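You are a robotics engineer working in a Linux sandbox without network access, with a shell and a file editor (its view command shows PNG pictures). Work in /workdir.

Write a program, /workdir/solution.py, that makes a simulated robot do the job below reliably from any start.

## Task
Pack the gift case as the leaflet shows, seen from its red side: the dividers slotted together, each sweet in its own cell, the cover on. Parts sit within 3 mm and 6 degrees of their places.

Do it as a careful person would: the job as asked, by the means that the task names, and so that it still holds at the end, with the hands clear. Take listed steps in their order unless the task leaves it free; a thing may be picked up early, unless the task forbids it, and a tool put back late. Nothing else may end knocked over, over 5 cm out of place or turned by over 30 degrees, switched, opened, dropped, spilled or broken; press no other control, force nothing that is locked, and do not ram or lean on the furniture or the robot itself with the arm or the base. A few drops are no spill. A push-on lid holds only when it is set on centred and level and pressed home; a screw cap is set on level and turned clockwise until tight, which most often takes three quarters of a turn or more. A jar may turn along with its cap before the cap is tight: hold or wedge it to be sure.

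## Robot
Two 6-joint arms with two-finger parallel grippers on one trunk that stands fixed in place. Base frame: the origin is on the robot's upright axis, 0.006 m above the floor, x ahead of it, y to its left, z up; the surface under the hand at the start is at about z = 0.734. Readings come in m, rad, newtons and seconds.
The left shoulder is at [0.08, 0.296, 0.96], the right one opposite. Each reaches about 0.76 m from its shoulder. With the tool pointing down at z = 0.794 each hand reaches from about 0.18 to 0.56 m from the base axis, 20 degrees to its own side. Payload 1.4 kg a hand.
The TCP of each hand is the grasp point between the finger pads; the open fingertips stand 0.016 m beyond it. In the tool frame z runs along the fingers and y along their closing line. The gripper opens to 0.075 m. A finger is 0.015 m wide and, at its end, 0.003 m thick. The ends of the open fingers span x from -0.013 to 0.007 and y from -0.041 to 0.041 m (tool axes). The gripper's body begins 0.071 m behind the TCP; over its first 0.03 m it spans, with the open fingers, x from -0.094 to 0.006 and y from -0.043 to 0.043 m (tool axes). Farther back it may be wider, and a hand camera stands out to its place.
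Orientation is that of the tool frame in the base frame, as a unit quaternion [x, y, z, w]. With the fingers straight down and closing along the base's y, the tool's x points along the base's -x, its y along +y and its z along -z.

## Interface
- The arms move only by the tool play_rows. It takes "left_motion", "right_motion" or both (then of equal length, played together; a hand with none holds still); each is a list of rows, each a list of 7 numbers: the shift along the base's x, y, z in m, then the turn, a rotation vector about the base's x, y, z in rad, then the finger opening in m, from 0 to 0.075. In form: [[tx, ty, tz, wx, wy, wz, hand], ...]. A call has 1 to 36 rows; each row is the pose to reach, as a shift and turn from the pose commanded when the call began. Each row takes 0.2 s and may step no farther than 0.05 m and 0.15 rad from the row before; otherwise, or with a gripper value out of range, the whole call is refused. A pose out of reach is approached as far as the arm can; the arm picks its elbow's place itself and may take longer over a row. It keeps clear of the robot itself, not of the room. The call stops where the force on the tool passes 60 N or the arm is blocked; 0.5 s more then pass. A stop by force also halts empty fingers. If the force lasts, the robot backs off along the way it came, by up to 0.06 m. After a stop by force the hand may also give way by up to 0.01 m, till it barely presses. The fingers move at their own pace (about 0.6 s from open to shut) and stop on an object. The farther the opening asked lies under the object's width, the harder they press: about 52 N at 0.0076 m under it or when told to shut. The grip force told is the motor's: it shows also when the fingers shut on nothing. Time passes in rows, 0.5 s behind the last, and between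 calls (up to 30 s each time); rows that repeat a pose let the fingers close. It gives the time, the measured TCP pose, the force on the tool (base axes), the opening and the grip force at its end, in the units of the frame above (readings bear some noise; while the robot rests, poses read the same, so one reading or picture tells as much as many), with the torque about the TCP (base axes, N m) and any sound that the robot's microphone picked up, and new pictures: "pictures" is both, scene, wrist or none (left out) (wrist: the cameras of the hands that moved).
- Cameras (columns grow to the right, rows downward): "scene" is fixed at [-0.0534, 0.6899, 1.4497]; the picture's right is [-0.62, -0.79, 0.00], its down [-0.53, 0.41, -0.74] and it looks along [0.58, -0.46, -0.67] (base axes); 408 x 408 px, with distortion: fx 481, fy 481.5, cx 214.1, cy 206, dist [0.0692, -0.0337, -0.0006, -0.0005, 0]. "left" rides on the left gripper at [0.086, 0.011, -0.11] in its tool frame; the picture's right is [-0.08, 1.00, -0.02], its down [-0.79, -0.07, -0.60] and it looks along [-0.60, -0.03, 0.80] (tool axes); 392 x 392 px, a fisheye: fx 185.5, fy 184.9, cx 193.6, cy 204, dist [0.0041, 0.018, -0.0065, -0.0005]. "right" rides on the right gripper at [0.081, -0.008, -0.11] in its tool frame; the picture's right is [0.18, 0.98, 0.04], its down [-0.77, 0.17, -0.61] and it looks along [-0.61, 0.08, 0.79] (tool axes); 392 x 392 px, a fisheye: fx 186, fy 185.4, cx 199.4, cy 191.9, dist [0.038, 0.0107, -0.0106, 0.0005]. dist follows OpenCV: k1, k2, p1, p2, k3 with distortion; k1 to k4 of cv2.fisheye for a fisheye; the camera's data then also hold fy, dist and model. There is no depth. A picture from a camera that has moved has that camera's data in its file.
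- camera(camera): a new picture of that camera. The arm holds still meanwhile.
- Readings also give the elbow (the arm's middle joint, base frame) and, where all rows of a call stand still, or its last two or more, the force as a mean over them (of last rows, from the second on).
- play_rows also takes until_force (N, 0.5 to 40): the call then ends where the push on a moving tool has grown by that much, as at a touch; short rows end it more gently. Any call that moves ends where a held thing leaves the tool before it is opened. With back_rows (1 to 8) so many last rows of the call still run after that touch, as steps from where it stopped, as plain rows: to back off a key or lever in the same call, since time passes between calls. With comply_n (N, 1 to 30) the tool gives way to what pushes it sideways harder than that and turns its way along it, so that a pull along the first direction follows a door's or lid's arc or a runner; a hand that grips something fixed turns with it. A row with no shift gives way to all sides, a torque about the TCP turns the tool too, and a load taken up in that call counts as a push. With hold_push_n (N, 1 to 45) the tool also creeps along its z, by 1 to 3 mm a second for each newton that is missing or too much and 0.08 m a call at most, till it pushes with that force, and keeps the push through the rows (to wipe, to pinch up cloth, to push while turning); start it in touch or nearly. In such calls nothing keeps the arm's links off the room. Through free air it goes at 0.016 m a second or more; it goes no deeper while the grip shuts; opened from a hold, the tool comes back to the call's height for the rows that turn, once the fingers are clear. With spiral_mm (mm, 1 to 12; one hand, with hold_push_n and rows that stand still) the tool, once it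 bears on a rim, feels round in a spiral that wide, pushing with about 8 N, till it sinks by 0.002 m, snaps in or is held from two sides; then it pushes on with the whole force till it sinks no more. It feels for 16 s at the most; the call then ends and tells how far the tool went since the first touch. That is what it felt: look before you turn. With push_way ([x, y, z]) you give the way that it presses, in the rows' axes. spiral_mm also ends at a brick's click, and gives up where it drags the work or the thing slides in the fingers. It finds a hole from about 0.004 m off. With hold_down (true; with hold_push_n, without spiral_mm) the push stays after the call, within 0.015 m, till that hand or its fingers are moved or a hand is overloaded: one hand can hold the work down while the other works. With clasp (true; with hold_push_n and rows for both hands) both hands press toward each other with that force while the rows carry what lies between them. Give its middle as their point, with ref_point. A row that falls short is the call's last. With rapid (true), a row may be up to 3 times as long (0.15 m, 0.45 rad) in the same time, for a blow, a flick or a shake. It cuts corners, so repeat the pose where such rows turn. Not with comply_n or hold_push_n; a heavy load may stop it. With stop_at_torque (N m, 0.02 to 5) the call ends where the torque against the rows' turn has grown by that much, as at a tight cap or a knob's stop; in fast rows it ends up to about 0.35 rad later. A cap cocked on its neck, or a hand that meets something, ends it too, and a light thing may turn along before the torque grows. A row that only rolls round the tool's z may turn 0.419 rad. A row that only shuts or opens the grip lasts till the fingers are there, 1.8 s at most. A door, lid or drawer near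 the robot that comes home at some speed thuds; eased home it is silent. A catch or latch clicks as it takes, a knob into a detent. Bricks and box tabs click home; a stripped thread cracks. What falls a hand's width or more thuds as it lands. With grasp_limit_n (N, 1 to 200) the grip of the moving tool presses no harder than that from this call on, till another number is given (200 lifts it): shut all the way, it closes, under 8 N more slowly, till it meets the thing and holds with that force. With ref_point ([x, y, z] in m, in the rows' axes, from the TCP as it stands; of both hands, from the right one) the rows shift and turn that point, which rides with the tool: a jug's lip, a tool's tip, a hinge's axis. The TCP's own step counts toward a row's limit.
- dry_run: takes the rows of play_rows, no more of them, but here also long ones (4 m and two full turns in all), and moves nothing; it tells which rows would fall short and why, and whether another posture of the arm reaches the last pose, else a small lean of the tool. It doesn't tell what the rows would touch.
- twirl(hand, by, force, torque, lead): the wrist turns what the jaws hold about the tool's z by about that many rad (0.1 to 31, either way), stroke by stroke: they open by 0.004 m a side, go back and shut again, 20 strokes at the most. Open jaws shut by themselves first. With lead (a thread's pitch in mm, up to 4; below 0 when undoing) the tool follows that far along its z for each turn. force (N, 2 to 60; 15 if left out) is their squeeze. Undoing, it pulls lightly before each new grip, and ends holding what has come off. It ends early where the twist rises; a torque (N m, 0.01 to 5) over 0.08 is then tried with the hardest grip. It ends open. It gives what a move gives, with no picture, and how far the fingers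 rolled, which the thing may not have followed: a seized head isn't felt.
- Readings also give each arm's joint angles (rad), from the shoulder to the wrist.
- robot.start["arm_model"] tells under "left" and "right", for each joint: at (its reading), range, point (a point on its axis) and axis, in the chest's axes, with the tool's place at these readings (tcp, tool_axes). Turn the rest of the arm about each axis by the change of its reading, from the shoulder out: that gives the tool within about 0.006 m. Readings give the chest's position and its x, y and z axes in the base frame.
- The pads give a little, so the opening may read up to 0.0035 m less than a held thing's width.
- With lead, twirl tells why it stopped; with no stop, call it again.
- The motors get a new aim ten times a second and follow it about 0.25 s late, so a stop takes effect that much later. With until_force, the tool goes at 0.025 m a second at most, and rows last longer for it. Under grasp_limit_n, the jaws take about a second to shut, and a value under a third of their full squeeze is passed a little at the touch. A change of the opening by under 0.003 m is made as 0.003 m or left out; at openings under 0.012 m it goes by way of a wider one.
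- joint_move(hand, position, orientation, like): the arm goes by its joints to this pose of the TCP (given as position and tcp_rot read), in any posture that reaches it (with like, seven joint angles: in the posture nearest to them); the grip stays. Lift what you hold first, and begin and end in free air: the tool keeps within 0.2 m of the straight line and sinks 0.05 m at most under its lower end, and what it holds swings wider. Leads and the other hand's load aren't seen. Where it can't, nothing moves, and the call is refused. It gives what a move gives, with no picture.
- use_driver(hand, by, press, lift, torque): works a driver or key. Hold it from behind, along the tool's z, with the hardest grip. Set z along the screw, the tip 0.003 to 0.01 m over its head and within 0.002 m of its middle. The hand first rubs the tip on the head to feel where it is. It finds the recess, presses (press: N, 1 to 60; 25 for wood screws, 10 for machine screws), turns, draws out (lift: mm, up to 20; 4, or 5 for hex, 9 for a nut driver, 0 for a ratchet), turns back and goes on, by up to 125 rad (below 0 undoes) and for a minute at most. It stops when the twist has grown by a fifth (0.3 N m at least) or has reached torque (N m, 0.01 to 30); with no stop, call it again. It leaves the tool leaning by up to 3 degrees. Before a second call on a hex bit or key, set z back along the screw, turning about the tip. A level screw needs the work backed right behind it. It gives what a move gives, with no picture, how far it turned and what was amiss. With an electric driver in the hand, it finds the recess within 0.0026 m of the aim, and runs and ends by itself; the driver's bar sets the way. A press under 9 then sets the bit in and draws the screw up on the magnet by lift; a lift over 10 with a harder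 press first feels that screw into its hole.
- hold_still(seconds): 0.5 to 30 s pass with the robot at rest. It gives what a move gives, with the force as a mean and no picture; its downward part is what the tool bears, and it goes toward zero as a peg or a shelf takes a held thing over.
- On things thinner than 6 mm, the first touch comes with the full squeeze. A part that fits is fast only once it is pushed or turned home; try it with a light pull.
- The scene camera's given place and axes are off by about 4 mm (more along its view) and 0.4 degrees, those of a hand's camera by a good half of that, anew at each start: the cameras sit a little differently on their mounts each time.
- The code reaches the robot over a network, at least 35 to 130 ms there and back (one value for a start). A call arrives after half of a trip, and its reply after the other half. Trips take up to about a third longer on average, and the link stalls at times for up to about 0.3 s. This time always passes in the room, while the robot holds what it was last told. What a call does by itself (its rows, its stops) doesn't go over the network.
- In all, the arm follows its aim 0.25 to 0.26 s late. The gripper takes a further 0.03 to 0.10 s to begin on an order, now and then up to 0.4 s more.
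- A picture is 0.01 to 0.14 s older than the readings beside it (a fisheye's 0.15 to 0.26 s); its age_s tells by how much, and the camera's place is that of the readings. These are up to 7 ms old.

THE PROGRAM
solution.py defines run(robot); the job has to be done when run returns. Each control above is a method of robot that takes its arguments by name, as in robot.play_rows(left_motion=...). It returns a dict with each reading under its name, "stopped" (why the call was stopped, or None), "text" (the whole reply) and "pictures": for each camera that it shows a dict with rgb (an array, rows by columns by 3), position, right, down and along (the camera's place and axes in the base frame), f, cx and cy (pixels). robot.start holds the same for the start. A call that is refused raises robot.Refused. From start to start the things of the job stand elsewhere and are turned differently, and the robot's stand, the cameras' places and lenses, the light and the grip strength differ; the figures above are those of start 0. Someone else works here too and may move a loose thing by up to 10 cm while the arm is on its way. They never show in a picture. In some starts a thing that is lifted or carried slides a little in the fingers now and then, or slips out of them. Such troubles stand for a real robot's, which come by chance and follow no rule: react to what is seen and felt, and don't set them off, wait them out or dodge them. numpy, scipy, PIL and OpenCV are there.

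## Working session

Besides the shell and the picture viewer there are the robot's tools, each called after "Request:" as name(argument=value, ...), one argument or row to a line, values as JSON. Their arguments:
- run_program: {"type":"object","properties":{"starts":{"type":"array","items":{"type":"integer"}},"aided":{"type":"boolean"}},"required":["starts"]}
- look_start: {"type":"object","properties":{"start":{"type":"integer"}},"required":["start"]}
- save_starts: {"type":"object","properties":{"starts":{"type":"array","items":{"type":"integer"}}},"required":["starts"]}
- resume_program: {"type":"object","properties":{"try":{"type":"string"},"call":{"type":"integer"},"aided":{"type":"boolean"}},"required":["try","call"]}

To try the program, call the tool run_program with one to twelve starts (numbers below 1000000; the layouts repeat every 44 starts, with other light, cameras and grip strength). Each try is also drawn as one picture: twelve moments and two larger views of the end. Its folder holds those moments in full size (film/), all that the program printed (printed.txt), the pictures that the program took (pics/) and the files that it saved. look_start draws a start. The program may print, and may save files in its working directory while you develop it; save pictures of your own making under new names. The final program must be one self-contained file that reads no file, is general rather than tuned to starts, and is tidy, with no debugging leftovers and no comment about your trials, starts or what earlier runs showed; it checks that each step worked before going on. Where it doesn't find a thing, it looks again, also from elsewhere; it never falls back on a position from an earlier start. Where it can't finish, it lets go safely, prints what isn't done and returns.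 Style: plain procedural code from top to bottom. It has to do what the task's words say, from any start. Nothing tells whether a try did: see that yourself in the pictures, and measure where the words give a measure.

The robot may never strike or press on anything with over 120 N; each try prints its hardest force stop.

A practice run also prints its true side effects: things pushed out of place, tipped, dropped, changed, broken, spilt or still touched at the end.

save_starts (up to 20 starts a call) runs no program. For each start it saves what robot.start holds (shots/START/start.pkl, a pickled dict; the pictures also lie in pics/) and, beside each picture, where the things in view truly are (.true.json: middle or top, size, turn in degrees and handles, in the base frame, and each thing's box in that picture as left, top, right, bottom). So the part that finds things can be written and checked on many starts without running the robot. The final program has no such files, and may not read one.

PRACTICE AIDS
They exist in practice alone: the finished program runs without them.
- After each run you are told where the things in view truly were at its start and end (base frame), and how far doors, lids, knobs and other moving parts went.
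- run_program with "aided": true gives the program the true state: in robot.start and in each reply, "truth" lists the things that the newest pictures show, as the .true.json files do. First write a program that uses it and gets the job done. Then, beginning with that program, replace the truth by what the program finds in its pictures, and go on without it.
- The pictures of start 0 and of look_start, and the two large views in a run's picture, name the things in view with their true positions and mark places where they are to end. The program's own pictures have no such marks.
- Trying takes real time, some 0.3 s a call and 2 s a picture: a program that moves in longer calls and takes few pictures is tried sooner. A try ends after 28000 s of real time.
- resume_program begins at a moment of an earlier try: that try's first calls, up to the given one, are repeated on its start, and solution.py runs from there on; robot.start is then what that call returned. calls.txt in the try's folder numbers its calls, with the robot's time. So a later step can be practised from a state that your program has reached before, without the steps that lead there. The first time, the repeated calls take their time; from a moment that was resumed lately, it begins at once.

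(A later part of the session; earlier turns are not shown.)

```bash
cd /workdir && cat src/30_edges.py src/40_estimate.py src/50_motion.py
```

```text
# ---------------------------------------------------------------- fitting shapes to the edges in a picture

def prepare(picture, mount=None, opening=0.075):
    """Adds hue, brightness and a mask of the pixels that neither the lens rim nor the hand takes up."""
    view = dict(picture, image=picture["rgb"].astype(np.float32))
    height, width = view["image"].shape[:2]
    hidden = np.zeros((height, width), np.uint8)
    hidden[[0, -1]] = hidden[:, [0, -1]] = 1
    if mount is not None:
        v, u = np.mgrid[:height, :width]
        hidden[np.hypot(u - view["cx"], v - view["cy"]) > LENS_RIM * view["f"]] = 1
        for corners in hand_solids(opening):
            paint(hidden, view, carry(inverse(mount), corners))
    view["free"] = (cv2.dilate(hidden, cv2.getStructuringElement(cv2.MORPH_ELLIPSE, (7, 7))) == 0).astype(np.float32)
    looks = looks_of(cv2.GaussianBlur(view["image"], (0, 0), 0.7))
    plain = looks[(view["free"] > 0) & (looks[..., 2] > 3.7) & (looks[..., 2] < 5.45) & (np.abs(looks[..., :2]).max(2) < 0.45)]
    grey = np.median(plain, 0) if len(plain) else np.array([0, 0, 4.8])
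    for reach in (0.12, 0.07, 0.05):
        near = plain[np.linalg.norm((plain - grey)[:, :2], axis=1) < reach]
        grey = np.median(near, 0) if len(near) else grey
    view["looks"], view["grey"] = (looks - grey).astype(np.float32), grey
    return view


def looks_of(colour):
    """Colours as log(red / green), log(blue / green) and log brightness."""
    return np.log(np.maximum(colour, 0) + 8) @ np.array([[1, 0, 1 / 3], [-1, -1, 1 / 3], [0, 1, 1 / 3]], np.float32)


LENS_RIM = 1.14


def paint(mask, view, corners):
    """Fills the outline of a convex solid, given by its corners in the camera's axes."""
    share = np.linspace(0, 0.5, 4)[:, None, None, None]
    points = (corners[:, None] * (1 - share) + corners[None] * share).reshape(-1, 3)
    outline = cv2.convexHull(project(view, points).astype(np.float32))
    cv2.fillConvexPoly(mask, outline.round().astype(np.int32), 1)


def cast(model, origin, directions):
    """For each ray: how far along it the model is hit, and on what (twice the material, plus 1 if upright)."""
    planes = model["planes"]
    depth = -(planes[..., :3] @ origin + planes[..., 3])
    slope = (directions @ planes[..., :3].reshape(-1, 3).T).reshape(len(directions), *depth.shape) + 1e-15
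    t = depth / slope
    entering = np.where(slope < 0, t, -np.inf)
    enter, leave = entering.max(2), np.where(slope > 0, t, np.inf).min(2)
    enter = np.where((enter < leave) & (enter > 0), enter, np.inf)
    ray, which = np.arange(len(directions)), enter.argmin(1)
    hit = np.isfinite(enter[ray, which])
    upright = planes[which, entering[ray, which].argmax(1), 2] < 0.5
    return enter[ray, which], np.where(hit, 2 * model["materials"][which] + upright, 2 * model["around"])


def visible_edges(view, model, T, apart=1.5):
    """The edge points of a model, at pose T in the camera's axes, that show, with the looks of their two sides."""
    eye = inverse(T)[:3, 3]
    X, tangents = model["points"], model["tangents"]
    keep = sample(view["free"], project(view, carry(T, X))) > 0.99
    keep[keep] = cast(model, eye, X[keep] - eye)[0] > 0.9995
    X, tangents = X[keep], tangents[keep]
    sight = X - eye
    pixel = unit(np.cross(sight, tangents)) * np.linalg.norm(sight, axis=1, keepdims=True) / view["f"]
    faces = np.array([cast(model, eye, sight + k * pixel)[1] for k in (-apart, -0.05, 0.05, apart)])
    same = (np.diff(MATERIALS[np.divmod(faces, 2)], axis=0) == 0).all(2)
    uv = project(view, carry(T, X))
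    along = unit(project(view, carry(T, X + 0.1 * MM * tangents)) - uv)
    normal = along[:, ::-1] * [-1, 1]
    normal *= np.sign(((project(view, carry(T, X + pixel)) - uv) * normal).sum(1, keepdims=True))
    thin = (faces[1:3] // 2 == BAND).any(0) & (faces[[0, 3]] // 2 != BAND).all(0)
    edges = {"points": X, "normal": normal, "thin": thin, "alone": thin | same[0] & same[2], "sides": faces[[0, 3]].T}
    return chosen(edges, ~same[1] & (faces // 2 != OTHER).all(0))


def chosen(edges, keep):
    return {key: value[keep] for key, value in edges.items()}


def profiles(image, uv, normal, offsets):
    along = normal[:, None, ::-1] * [-1, 1]
    line = uv[:, None] + offsets[:, None] * normal[:, None]
    return sum(sample(image, line + k * along, cv2.INTER_CUBIC) for k in (-1.5, -0.5, 0.5, 1.5)) / 4


def edge_candidates(view, edges, T, reach, most):
    """The colour steps (for thin edges, yellow lines) along each normal: their offsets in pixels and how well they suit."""
    uv, normal = project(view, carry(T, edges["points"])), edges["normal"]
    offsets = np.arange(-reach - 2, reach + 2.1, 0.5)
    colour = profiles(view["image"], uv, normal, offsets)
    step = np.linalg.norm(colour[:, 4:-2] - colour[:, 2:-4] + (colour[:, 5:-1] - colour[:, 1:-5]) / 2, axis=2) / 2
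    seen, thin = looks_of(colour) - view["grey"], edges["thin"][:, None]
    step = np.where(thin, (seen[:, :-6, 1] + seen[:, 6:, 1]) / 2 - seen[:, 3:-3, 1], step)
    a, b, c = step[:, :-2], step[:, 1:-1], step[:, 2:]
    place = offsets[4:-4] + 0.5 * np.clip(0.5 * (a - c) / np.minimum(a - 2 * b + c, -1e-9), -1, 1)
    strength = np.where((b >= a) & (b > c) & (b > 0), b, 0) / np.where(thin, 0.04, 2 + 0.07 * colour[:, 4:-4].mean(2))
    before, after = seen[:, 1:-7], seen[:, 7:-1]
    looks, spread = MATERIALS[np.divmod(edges["sides"], 2)], MATERIALS[edges["sides"] // 2, 2]
    change = (looks[:, 1] - looks[:, 0])[:, None]
    weight = change / np.array([0.1, 0.15, 0.3]) ** 2 * (spread.sum(1) < 1.1)[:, None]
    rise = ((after - before) * weight).sum(2) / ((change * weight).sum(2) + 0.5)
    odd = sum((((side - looks[:, None, k]) / spread[:, None, k])[..., :2] ** 2).sum(2)
              for k, side in enumerate((before, after)))
    free = sample(view["free"], uv[:, None] + place[..., None] * normal[:, None])
    merit = strength ** 2 / (1 + strength ** 2) * np.clip((thin | ~weight.any(2)) + rise / 0.5, 0, 1) / (1 + (odd / 6) ** 2) * free
    best = np.argsort(-merit, axis=1)[:, :most]
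    return np.take_along_axis(place, best, 1), np.take_along_axis(merit, best, 1)


def edge_slopes(view, edges, T):
    """How far each edge moves along its normal, in pixels, per shift and turn of the model."""
    P = carry(T, edges["points"])
    uv = project(view, P)
    slope = np.stack([((project(view, P + 1e-5 * T[:3, k]) - uv) * edges["normal"]).sum(1) for k in range(3)], 1) / 1e-5
    return np.c_[slope, np.cross(edges["points"], slope)]


def settle(x, J, place, merit, stiffness, prior, widths):
    """Draws each of many trial motions x toward the edge candidates near it; gives them with their scores."""
    outer = (J[:, :, None] * J[:, None, :]).reshape(len(J), -1)
    place, merit = place.astype(np.float32), merit.astype(np.float32)
    for width in widths:
        miss = place - (x @ J.T).astype(np.float32)[:, :, None]
        near = merit * np.exp(-0.5 * (miss / width) ** 2)
        total = near.sum(2)
        gain = EDGE_WEIGHT / (total + 0.3) / (0.5 * width) ** 2
        information = ((gain * total) @ outer).reshape(len(x), len(prior), len(prior))
        pull = (gain * (near * miss).sum(2)) @ J + (prior - x) @ stiffness
        x = x + np.linalg.solve(information + stiffness, pull[..., None])[..., 0]
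    score = 4 * EDGE_WEIGHT * near.max(2).sum(1) - 0.5 * (((x - prior) @ stiffness) * (x - prior)).sum(1)
    return x, score, information, near.max(2)


EDGE_WEIGHT = 0.1


def leeway(shift_by, turn_by, about=(0, 0, 0)):
    """The weight for a pose that may be off by so much shift, and so much turn about the given point."""
    A = np.eye(6)
    A[:3, 3:] = np.cross(np.eye(3), about).T
    A /= np.r_[np.ones(3) * shift_by, np.ones(3) * turn_by][:, None]
    return A.T @ A


def fit_pose(view, model, expected, stiffness):
    """The model's pose in the camera's axes, how well it is fixed, and the share of its edges that were found."""
    random, T, reach = np.random.default_rng(0), expected, None
    for stage in range(4):
        edges = visible_edges(view, model, T)
        count = len(edges["points"])
        edges = chosen(edges, edges["alone"] if stage == 3 else random.permutation(count)[:200])
        if len(edges["points"]) < 8:
            return {"pose": T, "information": np.zeros((6, 6)), "share": 0.0}
        J, prior = edge_slopes(view, edges, T), to_six(inverse(T) @ expected)
        if stage == 0:
            reach = np.clip(np.ceil(2.5 * np.sqrt((J * np.linalg.solve(stiffness, J.T).T).sum(1).mean())), 6, 36)
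        else:
            reach = (0, 10, 7, 2)[stage]
        place, merit = edge_candidates(view, edges, T, reach, 4 if stage < 3 else 2)
        x, hops = np.zeros((1, 6)), ((reach / 2, 4), (4, 3), (2.5,), ())[stage]
        for hop in hops:
            root = np.linalg.cholesky(np.linalg.inv(stiffness + 6 * J.T @ J / len(J) / hop ** 2))
            x = np.r_[x, x[random.integers(len(x), size=60)] + random.normal(size=(60, 6)) @ root.T]
            x, score, _, _ = settle(x, J, place, merit, stiffness, prior, np.geomspace(max(hop / 2.5, 1), 0.8, 6))
            x = x[np.argsort(-score)[:3]]
        x, _, information, near = settle(x[:1], J, place, merit, stiffness, prior, [0.8] * 3 + [0.6] * 3)
        T = T @ from_six(x[0])
    return {"pose": T, "information": information[0], "share": np.mean(near[0] > 0.2), "edges": edges, "near": near[0]}


# ---------------------------------------------------------------- one Kalman filter for the arms' errors and the things' places

# Each arm has 18 entries: the misplacement of its base, its joints' offsets, and their passing play and flex.
# Each thing has 4: x, y, height over the table and heading. "item" is the sweet or cover that is being worked on.
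HANDS = ("left", "right")
SLOT = {"left": 0, "right": 18, "size": 36, "table": 37, "case": 38, "rack": 42, "item": 46}
BACKLASH = np.array([0.125, 0, 0, 0, 0.05, 0]) * DEG
SLACK = np.array([0.08, 0.08, 0.12, 0.2, 0.12, 0.12]) * DEG
WORKPLACE = shift(0.5, 0, 0.734)


def begin(robot):
    """The record of all that is known about the robot and the job."""
    start = robot.start
    arm_spread = np.r_[np.array([7, 7, 5]) * MM, np.array([0.4, 0.5, 0.3, 0.4, 0.5, 0.5, 2, 1.5, 3]) * DEG, SLACK]
    job = {"robot": robot, "state": np.zeros(50), "doubt": np.diag(np.r_[arm_spread, arm_spread, 0.05, 0.01, np.zeros(12)] ** 2)}
    job["state"][[SLOT["size"], SLOT["table"]]] = 1, WORKPLACE[2, 3]
    for hand in HANDS:
        links, tool = arm_links(start, hand), read_pose(start, hand)
        job[hand] = {"links": links, "aim": tool, "synced": True, "joints": joints_for(links, tool)[0],
                     "opening": 0.075, "width": start[hand + "_grip_width"], "load": [],
                     "mount": inverse(tool) @ camera_pose(start["pictures"][hand])}
    return job


def read_pose(reply, hand):
    return pose(Rotation.from_quat(reply[hand + "_tcp_rot"]).as_matrix(), reply[hand + "_position"])


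def note_readings(job, reply):
    """Takes in new readings; the farther an arm has moved, the less is known of its play and flex."""
    for hand in HANDS:
        arm, k = job[hand], SLOT[hand] + 12 + np.arange(6)
        joints = joints_for(arm["links"], read_pose(reply, hand))[0]
        moved = joints - arm["joints"]
        arm["joints"], arm["width"] = joints, reply[hand + "_grip_width"]
        kept = np.exp(-np.linalg.norm(moved) / 0.8 - np.abs(moved) / (0.3 * DEG) * (BACKLASH > 0))
        play = np.clip(job["state"][k] - moved, np.minimum(-BACKLASH, kept * job["state"][k]), np.maximum(BACKLASH, kept * job["state"][k]))
        job["state"][k] = np.where(BACKLASH > 0, play, kept * job["state"][k])
        job["doubt"][k] *= kept[:, None]
        job["doubt"][:, k] *= kept
        job["doubt"][k, k] += (1 - kept ** 2) * SLACK ** 2


def suppose(job, thing, place, spread):
    """Forgets where a thing was, and starts anew from a rough place."""
    k = SLOT[thing] + np.arange(4)
    job["state"][k] = place
    job["doubt"][k] = job["doubt"][:, k] = 0
    job["doubt"][k, k] = np.square(spread)


def place_of(job, thing):
    return job["state"][SLOT[thing]:SLOT[thing] + 4].copy()


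def mm(job):
    """The length in m of one mm of the shapes."""
    return job["state"][SLOT["size"]] * MM


def thing_pose(job, thing, state=None):
    state = job["state"] if state is None else state
    x, y, z, yaw = state.T[SLOT[thing]:SLOT[thing] + 4]
    return shift(x, y, z + state.T[SLOT["table"]]) @ spin("z", yaw)


def on(job, thing, T):
    """A pose given in a thing's own axes and mm, in the base frame."""
    return thing_pose(job, thing) @ pose(T[..., :3, :3], T[..., :3, 3] * mm(job))


def arm_errors(state, hand):
    own = state[..., SLOT[hand]:SLOT[hand] + 18]
    return WORKPLACE @ from_six(own) @ inverse(WORKPLACE), own[..., 6:12] + own[..., 12:]


def tool_pose(job, hand, joints=None, state=None):
    """Where the tool truly is at these joint readings."""
    base, offsets = arm_errors(job["state"] if state is None else state, hand)
    return base @ tool_at(job[hand]["links"], (job[hand]["joints"] if joints is None else joints) + offsets)


def joints_at(job, hand, T):
    """The joint readings at which the tool truly has this pose, and the room left there."""
    links = job[hand]["links"]
    base, offsets = arm_errors(job["state"], hand)
    q, room = joints_for(links, inverse(base) @ T)
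    q = q - offsets
    return q, np.minimum(room, 0.2 * np.minimum(q - links["low"], links["high"] - q).min(-1))


def eye_pose(job, view, state=None):
    return tool_pose(job, view["hand"], view["joints"], state) @ job[view["hand"]]["mount"]


def pixels(job, view, points):
    return project(view, carry(inverse(eye_pose(job, view)), points))


def locate(job, view, thing, model, least=0.35):
    """Fits a thing's model to the newest view and, if it is found there, corrects the estimates."""
    states = job["state"] + 1e-5 * np.eye(len(job["state"]) + 1, len(job["state"]), -1)
    seen = inverse(eye_pose(job, view, states)) @ thing_pose(job, thing, states)
    seen[:, :3, 3] /= states[:, [SLOT["size"]]]
    H = to_six(inverse(seen[0]) @ seen[1:]).T / 1e-5
    stiffness = np.linalg.inv(H @ job["doubt"] @ H.T + np.linalg.inv(leeway(0.25 * MM, 0.1 * DEG)))
    fit = fit_pose(view, model, seen[0], stiffness)
    DEBUG(job, view, fit, seen[0], thing)
    if fit["share"] >= least:
        gain = job["doubt"] @ H.T @ stiffness
        learnt = np.linalg.inv(stiffness) - np.linalg.inv(stiffness + fit["information"])
        job["state"] += gain @ to_six(inverse(seen[0]) @ fit["pose"])
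        job["doubt"] -= gain @ (learnt + learnt.T) / 2 @ gain.T
    return fit["share"] >= least


# ---------------------------------------------------------------- moving and looking

class Trouble(Exception):
    """A step could not be done."""


def rows_of(arm, poses, openings):
    aim = arm["aim"]
    turns = turn_vector(poses[:, :3, :3] @ aim[:3, :3].T)
    return np.c_[poses[:, :3, 3] - aim[:3, 3], turns, np.clip(openings, 0, 0.075)].tolist()


def play(job, hand, path, opening=None, **options):
    """Moves a hand through these joint readings, one row each. Tells whether it got to the end."""
    arm, links = job[hand], job[hand]["links"]
    low = np.maximum(links["low"], [-9, -9, links["crank"] + 0.1, -9, -9, -9])
    poses = tool_at(links, np.clip(np.r_[path, path[-1:]], low + 0.003, links["high"] - 0.003))
    openings = np.broadcast_to(arm["opening"] if opening is None else opening, len(path))
    openings = np.r_[openings, openings[-1]]
    for part in np.array_split(np.arange(len(poses)), (len(poses) + 35) // 36):
        reply = job["robot"].play_rows(**{hand + "_motion": rows_of(arm, poses[part], openings[part])}, **options)
        note_readings(job, reply)
        DEBUG(job, hand, reply, poses[part[-1]])
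        arm["aim"], arm["opening"] = poses[part[-1]], openings[part[-1]]
        if reply["stopped"] or "out of reach" in reply["text"]:
            arm["aim"], arm["synced"] = read_pose(reply, hand), False
            return False
    return True


def aimed_joints(job, hand):
    return joints_for(job[hand]["links"], job[hand]["aim"])[0]


def aimed_pose(job, hand):
    return tool_pose(job, hand, aimed_joints(job, hand))


def between(A, B, step):
    """Poses along the straight way from A to B, at most a step apart."""
    way, spun = B[:3, 3] - A[:3, 3], turn_vector(B[:3, :3] @ A[:3, :3].T)
    count = int(max(np.linalg.norm(way), 0.3 * np.linalg.norm(spun)) / step) + 1
    share = np.arange(1, count + 1)[:, None] / count
    return pose(turn(share * spun) @ A[:3, :3], A[:3, 3] + share * way)


def glide(job, hand, targets, step=0.012, **options):
    """Moves the tool along straight lines through the target poses."""
    corners = [aimed_pose(job, hand), *targets]
    poses = np.concatenate([between(A, B, step) for A, B in zip(corners, corners[1:])])
    return play(job, hand, joints_at(job, hand, poses)[0], **options)


def rise(job, hand, height, **options):
    return glide(job, hand, [shift(z=height) @ tool_pose(job, hand)], **options)


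def grip(job, hand, opening, rows=4, **options):
    """Opens or shuts the fingers with the arm at rest, and gives the width that they reach."""
    play(job, hand, np.tile(aimed_joints(job, hand), (rows, 1)), opening, **options)
    return job[hand]["width"]


def travel(job, hand, target, **options):
    """Swings the arm by its joints, through free air, without sinking on the way."""
    arm = job[hand]
    if not arm["synced"]:
        here = tool_at(arm["links"], arm["joints"])
        try:
            note_readings(job, job["robot"].joint_move(
                hand=hand, position=here[:3, 3].tolist(), orientation=Rotation.from_matrix(here[:3, :3]).as_quat().tolist(),
                like=np.insert(arm["joints"], 2, 0).tolist()))
            arm["aim"], arm["synced"] = here, True
        except job["robot"].Refused:
            pass
    first, last = aimed_joints(job, hand), joints_at(job, hand, target)[0]
    sketch = tool_at(arm["links"], np.linspace(first, last, 11))
    count = int(15 * np.linalg.norm(to_six(inverse(sketch[:-1]) @ sketch[1:]) / np.repeat([0.042, 0.13], 3), axis=1).max()) + 2
    share = np.arange(1, count + 1) / count
    share = share ** 2 * (3 - 2 * share)
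    path = first + share[:, None] * (last - first)
    poses = tool_at(arm["links"], path)
    poses[:, 2, 3] = np.maximum(poses[:, 2, 3], np.interp(share, [0, 1], sketch[[0, -1], 2, 3]))
    raised, room = joints_for(arm["links"], poses)
    return play(job, hand, np.where(room[:, None] > 0, raised, path), **options)


def steer(job, hand, target, within, tries=5):
    """Works the soft joints toward a pose until the tool is within so much of it, sideways, upward and in its turn."""
    for attempt in range(tries + 1):
        tool = tool_pose(job, hand)
        off = target[:3, 3] - tool[:3, 3]
        errors = np.hypot(*off[:2]), abs(off[2]), np.linalg.norm(to_six(inverse(tool) @ target)[3:])
        if np.all(np.less(errors, within)):
            return True
        wanted = joints_at(job, hand, target)[0]
        lead = np.clip(aimed_joints(job, hand) - wanted + 0.8 * (wanted - job[hand]["joints"]), -0.035, 0.035)
        if attempt == tries or not play(job, hand, (wanted + lead)[None]):
            return False


def look(job, hand):
    """A new picture from a hand's camera."""
    arm = job[hand]
    view = prepare(job["robot"].camera(camera=hand)["pictures"][hand], arm["mount"], arm["width"])
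    view.update(hand=hand, joints=arm["joints"])
    DEBUG(job, view)
    return view


def park(job, hand):
    side = 1 if hand == "left" else -1
    spot = shift(0.25, 0.45 * side, 1.0) @ pointing(0.5 * side)
    if np.linalg.norm((tool_pose(job, hand) - spot)[:3, 3]) > 0.03:
        travel(job, hand, spot)


def make_way(job, hand):
    job["working"] = hand
    park(job, "left" if hand == "right" else "right")


def viewpoint(job, hand, point, distance, swing, least_slant):
    """The tool pose within reach from which the camera looks most steeply at a point, clear of the fingers."""
    way = point - job[hand]["links"]["root"]
    slant, turned = (a.ravel() for a in np.meshgrid(np.arange(least_slant, 57, 4) * DEG, swing * np.array([1, 0.5, 0])))
    yaw = np.arctan2(way[1], way[0]) + turned
    eye = point + distance * np.c_[-np.sin(slant) * np.cos(yaw), -np.sin(slant) * np.sin(yaw), np.cos(slant)]
    tools = shift(*eye.T) @ pointing(yaw, slant - 12 * DEG) @ shift(*-job[hand]["mount"][:3, 3])
    room = joints_at(job, hand, tools)[1]
    if room.max() < 0.004 and distance < 0.5:
        return viewpoint(job, hand, point, distance + 0.04, swing, least_slant)
    return tools[np.argmin(slant - np.abs(turned) - 1000 * np.minimum(room, 0.004))]


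def past_load(job, view):
    """The view without the pixels that the thing in the hand takes up."""
    arm, hidden = job[view["hand"]], np.zeros(view["free"].shape, np.uint8)
    for corners in arm["load"]:
        paint(hidden, view, carry(inverse(arm["mount"]), corners))
    return dict(view, free=view["free"] * (1 - cv2.dilate(hidden, np.ones((5, 5), np.uint8))))


def fit_held(job, view, model, held, stiffness):
    """Fits a thing in the fingers; gives its pose in tool axes and the share of its edges that were found."""
    mount, size = job[view["hand"]]["mount"], mm(job) / MM
    expected = inverse(mount) @ held
    expected[:3, 3] /= size
    fit = fit_pose(view, model, expected, stiffness)
    DEBUG(job, view, fit, expected, "held")
    return mount @ pose(fit["pose"][:3, :3], fit["pose"][:3, 3] * size), fit["share"]


def fit_seen(job, view, model, expected, stiffness):
    """Fits a loose thing; gives its pose in the base frame and the share of its edges that were found."""
    tool = tool_pose(job, view["hand"], view["joints"])
    seen, share = fit_held(job, view, model, inverse(tool) @ expected, stiffness)
    return tool @ seen, share
```

```bash
cd /workdir && cat src/60_search.py src/65_survey.py
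```

```text
# ---------------------------------------------------------------- finding things by their colours

def resemblance(looks, look, spread):
    return 1 / (1 + ((((looks - look) / spread) ** 2).sum(-1) / 4) ** 3)


def likeness(looks, trait):
    """Near 1 where the looks have this trait, or are those of this material, and near 0 elsewhere."""
    warm = np.clip((looks[..., 0] - looks[..., 1] - 0.2) / 0.25, 0, 1)
    if trait in ("warm", "plain"):
        return warm if trait == "warm" else 1 - warm
    if trait == "red":
        return np.clip((looks[..., 0] + 0.3 * np.minimum(looks[..., 1], 0) - 0.25) / 0.3, 0, 1)
    if trait == "yellow":
        return np.clip(-looks[..., 1] / 0.3, -0.3, 1)
    return resemblance(looks, MATERIALS[trait, 0], MATERIALS[trait, 2])


def pattern_of(thing, x, y):
    """How a thing looks from above (mm): a height, and the areas where a trait counts for or against it."""
    r, square = np.hypot(x, y), np.maximum(abs(x), abs(y))
    if thing == "case":
        return 18, [("warm", 0.8, abs(square - 88) < 6), ("warm", -0.5, square < 65), ("warm", -0.5, abs(square - 115) < 6),
                    ("red", 0.4, (abs(x + 92) < 9) & (abs(y) < 60))]
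    if thing == "rack":
        out = np.maximum(abs(x) - RACK_SIZE[0] / 2, abs(y) - RACK_SIZE[1] / 2)
        return 12, [("warm", 0.5, out < 0), ("plain", -0.5, out < -15), ("plain", 0.5, abs(out - 14) < 8)]
    if thing == "cover":
        return COVER_TOP, [(SEAL, 1, r < 9), ("warm", -1, abs(r - 24) < 5), ("warm", -2, abs(r - 50) < 15)]
    if thing == "band":
        return COVER_PLATE - 1, [("yellow", 3, abs(square - 92) < 4), ("yellow", -3, abs(abs(square - 92) - 7) < 3)]
    if thing == JAM:
        return 25, [("red", 0.6, r < 7), (BISCUIT, 0.5, abs(r - 13.5) < 2), ("red", -2, abs(r - 17) < 4)]
    inner = 11 if thing == RUM else 13.5
    return 25 if thing == PUNCH else 20, [(thing, 1, r < inner), (thing, -1.5, abs(r - inner - 10) < 3)]


def search(job, views, thing, centre=(0.48, 0), reach=(0.36, 0.66), most=1, floor=0.0):
    """The likeliest places of a thing within reach of a point, as rows of score, x, y and heading."""
    pixel, half, yaws = {"case": (4, 43, range(-180, 180, 5)), "rack": (4, 37, range(-90, 90, 4)),
                         "band": (2, 72, range(-45, 45, 2))}.get(thing, (2, 33, [0]))
    u, v = np.mgrid[-half:half + 1, -half:half + 1] * pixel
    height, areas = pattern_of(thing, u, v)
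    counts = (np.ones(2) * reach / mm(job) / pixel).astype(int) + half
    x, y = np.mgrid[-counts[0]:counts[0] + 1, -counts[1]:counts[1] + 1] * pixel * mm(job) + np.reshape(centre[:2], (2, 1, 1))
    points = np.stack([x, y, np.full(x.shape, job["state"][SLOT["table"]] + floor + height * mm(job))], -1)
    maps, total = {trait: 0 for trait, _, _ in areas}, 1e-12
    for view in views:
        uv, steep = pixels(job, view, points), unit(eye_pose(job, view)[:3, 3] - points)[..., 2]
        weight, looks = sample(view["free"], uv) * (steep > 0.3) * steep ** 12, sample(view["looks"], uv)
        maps, total = {trait: maps[trait] + weight * likeness(looks, trait) for trait in maps}, total + weight
    scores = []
    for yaw in np.radians(yaws):
        areas = pattern_of(thing, u * np.cos(yaw) + v * np.sin(yaw), v * np.cos(yaw) - u * np.sin(yaw))[1]
        scores.append(sum(cv2.filter2D(maps[trait] / total, -1, worth * area / area.sum()) for trait, worth, area in areas))
    score, places = np.full(x.shape, -1.0), []
    score[half:-half, half:-half] = np.max(scores, 0)[half:-half, half:-half]
    score[np.min([np.linalg.norm((points - job[hand]["links"]["root"])[..., :2], axis=2) for hand in HANDS], 0) > 0.78] = -1
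    for _ in range(most):
        i, j = np.unravel_index(score.argmax(), score.shape)
        places.append([score[i, j], x[i, j], y[i, j], yaws[np.argmax([s[i, j] for s in scores])] * DEG])
        score[np.hypot(x - x[i, j], y - y[i, j]) < 0.0005 * pixel * half] = -1
    return np.array(places)


# Looks of the packing card's symbols against their background: of the least red part and of the reddest part.
SYMBOLS = {BEEHIVE: [[0.25, -0.58, -0.55], [0.32, -0.62, -0.68]], PUNCH: [[0.36, 0.22, -0.1], [0.46, 0.29, -0.25]],
           JAM: [[0.08, 0.04, 0.05], [0.95, 0.1, -0.85]], RUM: [[0.16, -0.12, -1.45], [0.26, -0.12, -1.55]],
           MARZIPAN: [[-0.25, -0.47, -0.33], [-0.21, -0.45, -0.36]]}


def read_grid(view, middle, axes):
    """How well each kind suits each cell, for grids over this strip with these level and upward axes."""
    cells = (np.arange(-1, 2) + 1j * (np.arange(3)[:, None] + 0.72))[..., None] / 3
    spots = cells + np.r_[(0.12 + 0.12j) * 1j ** np.arange(4), 0.0175 * np.sqrt(np.arange(1, 26)) * np.exp(2.4j * np.arange(25))]
    points = middle + np.einsum("rcsk,nkj->nrcsj", np.stack([spots.real, spots.imag], -1), axes)
    uv = project(view, points @ camera_pose(view)[:3, :3])
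    around, inside = np.split(sample(view["looks"], uv), [4], 3)
    paper = np.median(around, (1, 2, 3), keepdims=True)
    inside = np.take_along_axis(inside - paper, np.argsort(inside[..., :1], 3), 3)
    parts = np.stack([inside[..., 1:9, :].mean(3), inside[..., -5:, :].mean(3)], 3).clip([-0.35, -0.85, -1.7], [1, 0.33, 1])
    fits = [resemblance(parts, looks, [0.08, 0.25, 0.2] + np.abs(looks) * [0.25, 0.25, 0.15]) for looks in SYMBOLS.values()]
    return np.prod(fits, -1) * resemblance(around, paper, [0.1, 0.25, 0.25]).mean(-1) * sample(view["free"], uv).mean(-1) ** 2


def read_card(view):
    """The kinds on the packing card, by rows from its red side and from left to right; None if they can't be told.

    Each long red patch is tried as the level strip at the foot of the grid, with the card leaning back by any angle.
    """
    count, labels = cv2.connectedComponents(((likeness(view["looks"], "red") > 0.6) * view["free"]).astype(np.uint8))
    random, best, order = np.random.default_rng(0), 0.4, None
    for label in range(1, count):
        sights = rays(view, np.argwhere(labels == label)[:, ::-1]) @ camera_pose(view)[:3, :3].T
        if len(sights) < 60 or sights[:, 2].max() > -0.1:
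            continue
        strip = sights / -sights[:, 2:]
        along = np.linalg.svd(strip - strip.mean(0), full_matrices=False)[2][0]
        along *= np.sign(np.cross(along, strip.mean(0))[2])
        ends = np.percentile((strip - strip.mean(0)) @ along, [0.5, 99.5])
        guesses = np.c_[-np.linspace(0, 1.5, 16)[:, None] * along, np.full((16, 2), 0.97)]
        for spread in (0.08, 0.04, 0.02):
            guesses = random.normal(random.choice(guesses, 500), spread * np.array([1, 1, 1, 0.5, 0.5]))
            tilts = turn(guesses[:, :3])
            axes = np.stack([tilts @ along, tilts[..., 2]], 1) * (ends[1] - ends[0]) * guesses[:, 3:, None]
            fits = read_grid(view, strip.mean(0) + ends.mean() * along, axes)
            ranks = np.argsort(-fits.max(0).sum((1, 2)))
            guesses, fits = guesses[ranks[:5]], fits[:, ranks[0]]
        sureness = np.diff(np.sort(fits, 0), axis=0)[-1].min()
        if sureness > best and len(np.unique(fits.argmax(0))) == len(SYMBOLS):
            best, order = sureness, np.array(list(SYMBOLS))[fits.argmax(0)]
    DEBUG(None, "card", best, None if order is None else order.ravel())
    return order


# ---------------------------------------------------------------- getting to know the scene

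# Poses high over the table, from which the cameras take in all that the arms can reach: hand, x, y, yaw and pitch.
LOOKOUTS = [("left", 0.42, 0.3, 0, 0), ("left", 0.45, 0.33, 0, 28), ("right", 0.44, -0.03, 10, 18),
            ("right", 0.42, -0.3, 0, 0), ("right", 0.45, -0.33, 0, 28), ("left", 0.44, 0.05, -10, 18)]


def look_round(job, turned=0.0):
    views = []
    for hand in HANDS:
        park(job, hand)
    for hand, x, y, yaw, pitch in LOOKOUTS:
        travel(job, hand, shift(x, y, 1.0) @ pointing(yaw * DEG + turned, pitch * DEG), opening=0.075)
        views.append(look(job, hand))
    return views


def look_at(job, hand, point, distance, swing=0.0, slant=16):
    make_way(job, hand)
    travel(job, hand, viewpoint(job, hand, point, distance, swing, slant))
    return look(job, hand)


def calibrate_mount(job, hand, views):
    """Finds where the camera truly sits from the fingertips, which alone stay sharp in the mean of its pictures."""
    own, mount = [view for view in views if view["hand"] == hand], job[hand]["mount"]
    mean = prepare(dict(own[0], rgb=np.mean([view["rgb"] for view in own], 0)))
    fingers = make_model(fingertip_solids(job[hand]["width"] / MM), 1.5, ANYTHING)
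    fit = fit_pose(mean, fingers, inverse(mount), leeway(2.5 * MM, 0.15 * DEG, mount[:3, 3]))
    DEBUG(job, "mount", fit["share"], SIX(fit["pose"] @ mount))
    if fit["share"] > 0.4:
        job[hand]["mount"] = inverse(fit["pose"])


def rack_model(job):
    standing = [placed(divider_solids(material), slot_pose(slot)) for slot, material in job["racked"].items()]
    return make_model(sum(standing, rack_solids()))


def case_model(job):
    solids = case_solids() + job["packed"]
    for sweet in job["sweets"]:
        place = carry(inverse(thing_pose(job, "case")), sweet["point"]) / mm(job)
        if abs(place[:2]).max() < CASE_OUTER:
            solids.append((lathe([(19, 0), (19, 26)], 8) + place, OTHER))
    return make_model(solids)


def find(job, views, thing, model, **where):
    """Searches the views for the case or the rack, and tells whether its model fits at one of the likeliest places."""
    for score, x, y, yaw in search(job, views, thing, most=2, **where):
        DEBUG(job, "find", thing, score, x, y, yaw)
        if score > 0.45:
            suppose(job, thing, [x, y, 0, yaw], [0.012, 0.012, 0, 4 * DEG])
            if any(locate(job, view, thing, model, 0.45) for view in by_steepness(job, views, thing_pose(job, thing)[:3, 3])[:2]):
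                return True
    return False


def steepness(job, view, point):
    """The sine of the angle at which a view looks down on a point, or 0 if the point is hidden there."""
    free = sample(view["free"], pixels(job, view, point + lathe([(0, 20), (12, 20)], 4) * MM))
    return free.min() * unit(eye_pose(job, view)[:3, 3] - point)[2]


def by_steepness(job, views, point):
    return sorted(views, key=lambda view: -steepness(job, view, point))


def read_order(job):
    """Looks out over the table, this way and that, until the packing card can be read."""
    for hand, side in (("right", 1), ("left", -1)):
        make_way(job, hand)
        for y, yaw, pitch in ((-0.03, 5, 58), (-0.15, -10, 55), (0.05, 25, 55), (-0.25, 0, 45), (-0.3, -30, 55)):
            travel(job, hand, shift(0.5, side * y, 1.0) @ pointing(side * yaw * DEG, pitch * DEG))
            order = read_card(look(job, hand))
            if order is not None:
                return order
    raise Trouble("the packing card can't be read")


def note_sweets(job, views, **where):
    """Matches the sweets that show in these views with those on record; any that is missing is marked as lost."""
    for kind in SYMBOLS:
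        sweets = [sweet for sweet in job["sweets"] if sweet["kind"] == kind]
        places = search(job, views, kind, most=len(sweets) + 1, **where)
        merits = np.zeros((len(sweets), len(places) + len(sweets)))
        for merit, sweet in zip(merits, sweets):
            moved = np.linalg.norm(places[:, 1:3] - sweet["point"][:2], axis=1)
            inside = not where or abs(sweet["point"] - where["centre"])[:2].max() < where["reach"] - 0.01
            sweet["lost"] |= inside and max(steepness(job, view, sweet["point"]) for view in views) > 0.6
            merit[:] = 0.25 if sweet["lost"] else 0.3
            merit[:len(places)] = places[:, 0] - (moved > 0.015) * (0.15 + 0.2 * moved if sweet["lost"] else 9)
        for sweet, k in zip(sweets, linear_sum_assignment(-merits)[1]):
            if k < len(places) and sweet["lost"]:
                DEBUG(job, "sweet", kind, places[k, 0], (places[k, 1:3] - sweet["point"][:2]) / MM)
                sweet["point"][:2], sweet["lost"] = places[k, 1:3], False


def survey(job):
    """Finds all the parts and the packing order, and learns the errors of both arms from views of the case."""
    job.update(packed=[], sweets=[], racked={})
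    views = look_round(job)
    for hand in HANDS:
        calibrate_mount(job, hand, views)
    for turned in (0.4, -0.4, None):
        if any(find(job, [view], "case", case_model(job)) for view in views[::-1]):
            break
        if turned is None:
            raise Trouble("the case is not to be found")
        views = look_round(job, turned)
    for hand in HANDS:
        for distance, swing in ((0.27, 0), (0.19, 1), (0.19, -1)):
            locate(job, look_at(job, hand, thing_pose(job, "case")[:3, 3], distance, swing), "case", case_model(job))
    job["order"] = read_order(job)
    table = job["state"][SLOT["table"]]
    tray = np.median([search(job, views, kind)[0, 1:3] for kind in SYMBOLS], 0)
    job["sweets"] = [{"kind": kind, "point": np.r_[tray, table + TRAY_FLOOR * mm(job)], "lost": True, "cell": None}
                     for kind in job["order"].ravel()]
    note_sweets(job, views)
    _, x, y, yaw = search(job, views, "rack")[0]
    suppose(job, "rack", [x, y, 0, yaw], [0.012, 0.012, 0, 4 * DEG])
    job["cover"] = np.r_[search(job, views, "cover")[0, 1:3], table]
```

```bash
cd /workdir && cat src/70_dividers.py
```

```text
# ---------------------------------------------------------------- dividers

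FINGERTIP = 16 * MM
JOINT_STIFFNESS = np.array([80, 80, 80, 10, 10, 10])
DIVIDER_SEATS = [(GREEN, shift(CELL / 2, 0, CASE_FLOOR) @ spin("z", np.pi / 2)),
                 (GREEN, shift(-CELL / 2, 0, CASE_FLOOR) @ spin("z", np.pi / 2)),
                 (GOLD, shift(0, CELL / 2, CASE_FLOOR)), (GOLD, shift(0, -CELL / 2, CASE_FLOOR))]


def plan_divider(job, source, seat):
    """Chooses hand and grip so that both places are within reach with as little lean of the divider as can be."""
    pitch, offset, side, lean = np.meshgrid(np.arange(-20, 36, 5) * DEG, np.array([-54, 0, 54]) * mm(job),
                                            [0, np.pi], np.arange(-24, 25) * DEG, indexing="ij")
    hold = shift(offset, 0, DIVIDER_HEIGHT * mm(job) - 9 * MM) @ pointing(0, pitch) @ shift(z=-FINGERTIP)
    plans = []
    for hand in HANDS:
        costs = []
        for place, weight in ((source, 1.5), (seat, 1.0)):
            tools = place @ spin("z", side) @ spin("x", lean) @ hold
            room = np.min([joints_at(job, hand, shift(z=z) @ tools)[1] for z in (-0.005, 0.04)], 0)
            cost = weight * np.abs(lean) / DEG + 150 * np.maximum(0.02 - room, 0) + 1000 * (room < 0.005)
            costs.append(cost.reshape(*cost.shape[:2], -1))
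        total = costs[0].min(2) + costs[1].min(2) + (np.abs(pitch - 5 * DEG) / (20 * DEG) + 40 * np.abs(offset))[..., 0, 0]
        best = np.unravel_index(total.argmin(), total.shape)
        ways = [(side[best].flat[cost[best].argmin()], lean[best].flat[cost[best].argmin()]) for cost in costs]
        plans.append((total[best], hand, hold[best][0, 0], ways))
    cost, hand, hold, ways = min(plans, key=lambda plan: plan[0])
    DEBUG(job, "plan", hand, cost, SIX(hold), np.degrees(ways).ravel())
    if cost >= 1000:
        raise Trouble("a divider or its place is out of reach")
    return hand, hold, ways


def divider_leeway(along, across, up, roll, tilt, yaw):
    return np.diag(1 / np.r_[np.array([along, across, up]) * MM, np.array([roll, tilt, yaw]) * DEG] ** 2)


def in_jaws(held):
    """The nearest pose of a divider that lies flat between the fingers."""
    across = np.array([0, np.sign(held[1, 1]), 0])
    along = unit(held[:3, 0] * [1, 0, 1])
    return pose(np.c_[along, across, np.cross(along, across)], held[:3, 3] * [1, 0, 1])


def take_divider(job, hand, thing, scene, source, lean, hold):
    """Grips the divider that stands at source in the rack or case and lifts it; gives its pose in tool axes."""
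    def grasp(height):
        return shift(z=height) @ on(job, thing, source) @ spin("x", lean) @ hold

    travel(job, hand, grasp(0.06), opening=0.02)
    if not locate(job, look(job, hand), thing, scene):
        return None
    glide(job, hand, [grasp(0.02)])
    if not locate(job, look(job, hand), thing, scene):
        return None
    glide(job, hand, [grasp(0)], 0.005)
    steer(job, hand, grasp(0), (1.5 * MM, 1 * MM, 0.8 * DEG))
    width = grip(job, hand, 0, grasp_limit_n=200)
    view = look(job, hand)
    locate(job, view, thing, scene)
    held = in_jaws(inverse(tool_pose(job, hand)) @ on(job, thing, source))
    if not 1 * MM < width < 4.5 * MM:
        grip(job, hand, 0.02)
        held = None
    glide(job, hand, [grasp(0.012)], 0.002)
    glide(job, hand, [grasp(0.06)])
    return held


def watch_divider(job, hand, material, model, held):
    """Looks at the divider in the hand and at the case under it; gives its pose in tool axes, or None if it is gone."""
    if job[hand]["width"] < 1 * MM:
        return None
    view = look(job, hand)
    seen, share = fit_held(job, view, model, in_jaws(held), divider_leeway(2, 0.4, 0.6, 0.4, 0.4, 0.4))
    held = seen if share > 0.3 else held
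    job[hand]["load"] = [carry(held, corners * mm(job)) for corners, _ in divider_solids(material)]
    locate(job, past_load(job, view), "case", case_model(job))
    return held


def fitting(job, hand, material, held, seat, lean):
    """What the steps of an insertion have in common. Its x axis points to the end of the divider that goes in first."""
    pivot = shift(z=DIVIDER_HEIGHT / 2 * mm(job) * (material == GOLD))
    fits = [{"hand": hand, "half": DIVIDER_LENGTH[material] / 2 * mm(job), "lean": pivot @ spin("x", way * lean) @ inverse(pivot),
             "seat": on(job, "case", seat) @ spin("z", angle), "held": held @ spin("z", angle)}
            for way, angle in ((1, 0), (-1, np.pi))]
    rooms = [joints_at(job, hand, tool_for(fit, np.array([0, 0, 0, 15, 27]) * MM))[1] for fit in fits]
    outward = [fit["seat"][:3, 0] @ unit(fit["seat"][:3, 3] - job[hand]["links"]["root"]) for fit in fits]
    return fits[np.argmax(np.minimum(rooms, 0.008) + 0.1 * MM * np.array(outward))]


def tool_for(fit, offsets):
    """The tool pose for five offsets of a divider from its seat: along it, sideways at both ends, upward at both ends."""
    along, y1, y2, z1, z2 = np.moveaxis(offsets, -1, 0)
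    tilts = spin("z", (y1 - y2) / 2 / fit["half"]) @ spin("y", (z2 - z1) / 2 / fit["half"]) @ fit["lean"]
    return fit["seat"] @ shift(along, (y1 + y2) / 2, (z1 + z2) / 2) @ tilts @ inverse(fit["held"])


def offsets_of(job, fit, joints=None):
    T = inverse(fit["seat"]) @ tool_pose(job, fit["hand"], joints) @ fit["held"]
    ends = T[..., :3, 3:] + T[..., :3, :1] * [fit["half"], -fit["half"]]
    return np.concatenate([T[..., :1, 3], ends[..., 1, :], ends[..., 2, :]], -1)


def work_in(job, fit, offsets, forces=(0, 0, 0, 0, 0), sway=(0, 0, 0, 0, 0)):
    """Aims at five offsets (mm), adds forces (N) along them and sways to and fro (mm); gives the offsets reached."""
    hand = fit["hand"]
    slopes = (offsets_of(job, fit, job[hand]["joints"] + 1e-5 * np.eye(6)) - offsets_of(job, fit)) / 1e-5
    swing = np.outer(np.interp(np.arange(25 if np.any(sway) else 1), [0, 6, 18, 24], [0, 1, -1, 0]), sway)
    path = joints_at(job, hand, tool_for(fit, (offsets + swing) * MM))[0] + (forces + swing / 3) @ slopes.T / JOINT_STIFFNESS
    play(job, hand, np.r_[np.linspace(aimed_joints(job, hand), path[0], 7)[1:-1], path])
    DEBUG(job, "now", np.array(offsets), np.array(sway), offsets_of(job, fit) / MM)
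    return offsets_of(job, fit) / MM


def enter_grooves(job, fit):
    """Slides the leading end along the wall into its groove, then the other end over the rim into its own."""
    rim, dip = (CASE_TOP - CASE_FLOOR) * mm(job) / MM, np.clip(0.7 / (abs(fit["lean"][2, 1]) + 0.01), 3, 6)
    work_in(job, fit, [-5, 0, 0, rim + 3, rim + 15])
    steer(job, fit["hand"], tool_for(fit, np.array([-5, 0, 0, rim - dip, rim + 6]) * MM), (1.5 * MM, 1 * MM, 0.6 * DEG), 4)
    DEBUG(job, "now", offsets_of(job, fit) / MM)
    for wide in (2, 3, 4):
        work_in(job, fit, [0, 0, 0, rim - dip, rim + 5], [2, 0, 0, 0, 0], [0, wide, wide / 3, 0, 0])
        now = work_in(job, fit, [0.5, 0, 0, rim - dip, rim - 3], [1, 0, 0, 0, -1.5], [0, 0, wide, 0, 0])
        if now[3:].max() < rim - 2.5:
            return True
    return False


def enter_notches(job, fit):
    """Slides the tilted divider lengthwise until it straddles the two below it, then sideways into their notches."""
    top = DIVIDER_HEIGHT * mm(job) / MM
    work_in(job, fit, [-3, 0, 0, top + 4, top + 14])
    steer(job, fit["hand"], tool_for(fit, np.array([-3, 0, 0, top - 3, top + 7]) * MM), (1.5 * MM, 1.5 * MM, 0.6 * DEG), 3)
    DEBUG(job, "now", offsets_of(job, fit) / MM)
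    for wide in (2, 3, 4, 5):
        now = work_in(job, fit, [0, 0, 0, top - 8, top], [0.5, 0, 0, -1.2, -0.6], [wide, 0, 0, 0, 0])
        if now[3:].mean() < top - 4.5:
            break
    else:
        return False
    for sway in ((2.5, 2.5), (5, 3), (3, 5), (6, 6)):
        now = work_in(job, fit, [0, 0, 0, top / 2 - 5, top / 2 - 1], [0.5, 0, 0, -1, -1], [0, *sway, 0, 0])
        if now[3:].mean() < top / 2 - 4.5:
            return True
    return False


def push_home(job, fit):
    now = offsets_of(job, fit) / MM
    for step in range(5):
        level = max(now[3:].mean() - 7, 0)
        now = work_in(job, fit, [0, 0, 0, level, level], [0, 0, 0, -1, -1], np.array([0.5, 1, 1, 0, 0]) * (step > 1))
        if now[3:].max() < 2:
            return True
    return False


def let_go(job, hand, opening, height=0.06):
    grip(job, hand, opening)
    job[hand]["load"] = []
    glide(job, hand, [shift(z=height) @ tool_pose(job, hand)], 0.008)


def divider_in(job, view, slot):
    """The material of the divider in a slot of the rack, or None, told by the colour of its top against the rack's."""
    def looks(x, y, z):
        points = carry(on(job, "rack", slot_pose(slot)), box(x, y, [z]) * mm(job))
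        return np.median(sample(view["looks"], pixels(job, view, points)).reshape(len(x), len(y), 3), 0)

    red, blue, bright = (looks(range(-75, 76, 5), range(-2, 3), DIVIDER_HEIGHT) - looks((-96, -93, 93, 96), [0], 6)).T
    return GREEN if red.min() < -0.35 else GOLD if np.minimum(-blue, bright - blue).max() > 0.2 else None


def spot_rack(job, hand):
    """Finds the rack afresh and reads which divider stands in each slot. Tells whether it was about where it should be."""
    expected, slots = thing_pose(job, "rack")[:3, 3], range(len(RACK_SLOTS))
    view = look_at(job, hand, expected, 0.22, 0, 24)
    job["racked"] = dict.fromkeys(slots, OTHER)
    if not find(job, [view], "rack", rack_model(job), centre=expected, reach=0.13):
        find(job, look_round(job), "rack", rack_model(job))
        return False
    job["racked"] = {slot: divider_in(job, view, slot) for slot in slots if divider_in(job, view, slot)}
    DEBUG(job, "slots", job["racked"])
    return np.linalg.norm(thing_pose(job, "rack")[:3, 3] - expected) < 0.04


def inspect_divider(job, hand, material, seat):
    """Looks into the case from the side; gives the pose there (mm) of the divider at or near a seat, or None."""
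    middle = thing_pose(job, "case")[:3, 3]
    way = carry(inverse(on(job, "case", seat)), job[hand]["links"]["root"])
    swing = np.clip(wrap(np.pi / 2 - np.arctan2(way[1], way[0]), np.pi), -0.8, 0.8)
    view = look_at(job, hand, middle, 0.19, swing, 36)
    locate(job, view, "case", case_model(job))
    round_it = [(corners, ANYTHING) for corners, _ in placed(case_solids() + job["packed"], inverse(seat))]
    model = make_model(divider_solids(material) + round_it, 2, ANYTHING)
    seen, share = fit_seen(job, view, model, on(job, "case", seat), divider_leeway(0.7, 0.5, 6, 3, 3, 0.3))
    seen = inverse(thing_pose(job, "case")) @ seen
    seen[:3, 3] /= mm(job)
    DEBUG(job, "inspect", share, to_six(inverse(seat) @ seen) * [1, 1, 1, 57, 57, 57], REL(["divider"]))
    return seen if share > 0.35 else None


def insert_divider(job, hand, material, held, seat, lean):
    """Carries a divider to the case and works it in. One that had to be held leaning drops home when it is let go."""
    model = make_model(divider_solids(material), 2, ANYTHING)
    travel(job, hand, on(job, "case", seat) @ shift(z=0.06) @ spin("x", lean) @ inverse(held))
    for attempt in range(10):
        glide(job, hand, [on(job, "case", seat) @ shift(z=0.036) @ spin("x", lean) @ inverse(held)], 0.003)
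        held = watch_divider(job, hand, material, model, held)
        if held is None:
            break
        DEBUG(job, "try")
        fit = fitting(job, hand, material, held, seat, lean)
        entered = enter_grooves(job, fit) if material == GREEN else enter_notches(job, fit)
        entered = entered and (abs(lean) > 3 * DEG or push_home(job, fit))
        DEBUG(job, "result", entered, REL(["divider"]))
        if entered:
            work_in(job, fit, offsets_of(job, fit) / MM)
            break
    let_go(job, hand, 0.014)


def pack_divider(job, material, seat):
    standing = None
    for attempt in range(8):
        if standing is None:
            hand = plan_divider(job, on(job, "rack", slot_pose(1)), on(job, "case", seat))[0]
            if not spot_rack(job, hand):
                continue
            slots = [slot for slot in job["racked"] if job["racked"][slot] == material]
            if not slots:
                continue
            slot = min(slots, key=lambda slot: on(job, "rack", slot_pose(slot))[0, 3])
            thing, source, scene = "rack", slot_pose(slot), rack_model(job)
        else:
            thing, source, scene = "case", standing, case_model(job)
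        hand, hold, ((side, lean), (seat_side, seat_lean)) = plan_divider(job, on(job, thing, source), on(job, "case", seat))
        make_way(job, hand)
        held = take_divider(job, hand, thing, scene, source @ spin("z", side), lean, hold)
        if held is not None:
            insert_divider(job, hand, material, held, seat @ spin("z", seat_side), seat_lean)
            standing = inspect_divider(job, hand, material, seat)
            if standing is not None and carry(inverse(seat) @ standing, [[-80, 0, 0], [80, 0, 0]])[:, 2].max() < 3:
                job["packed"] += placed(divider_solids(material), seat)
                return
    raise Trouble("a divider could not be found, taken or slotted in")
```

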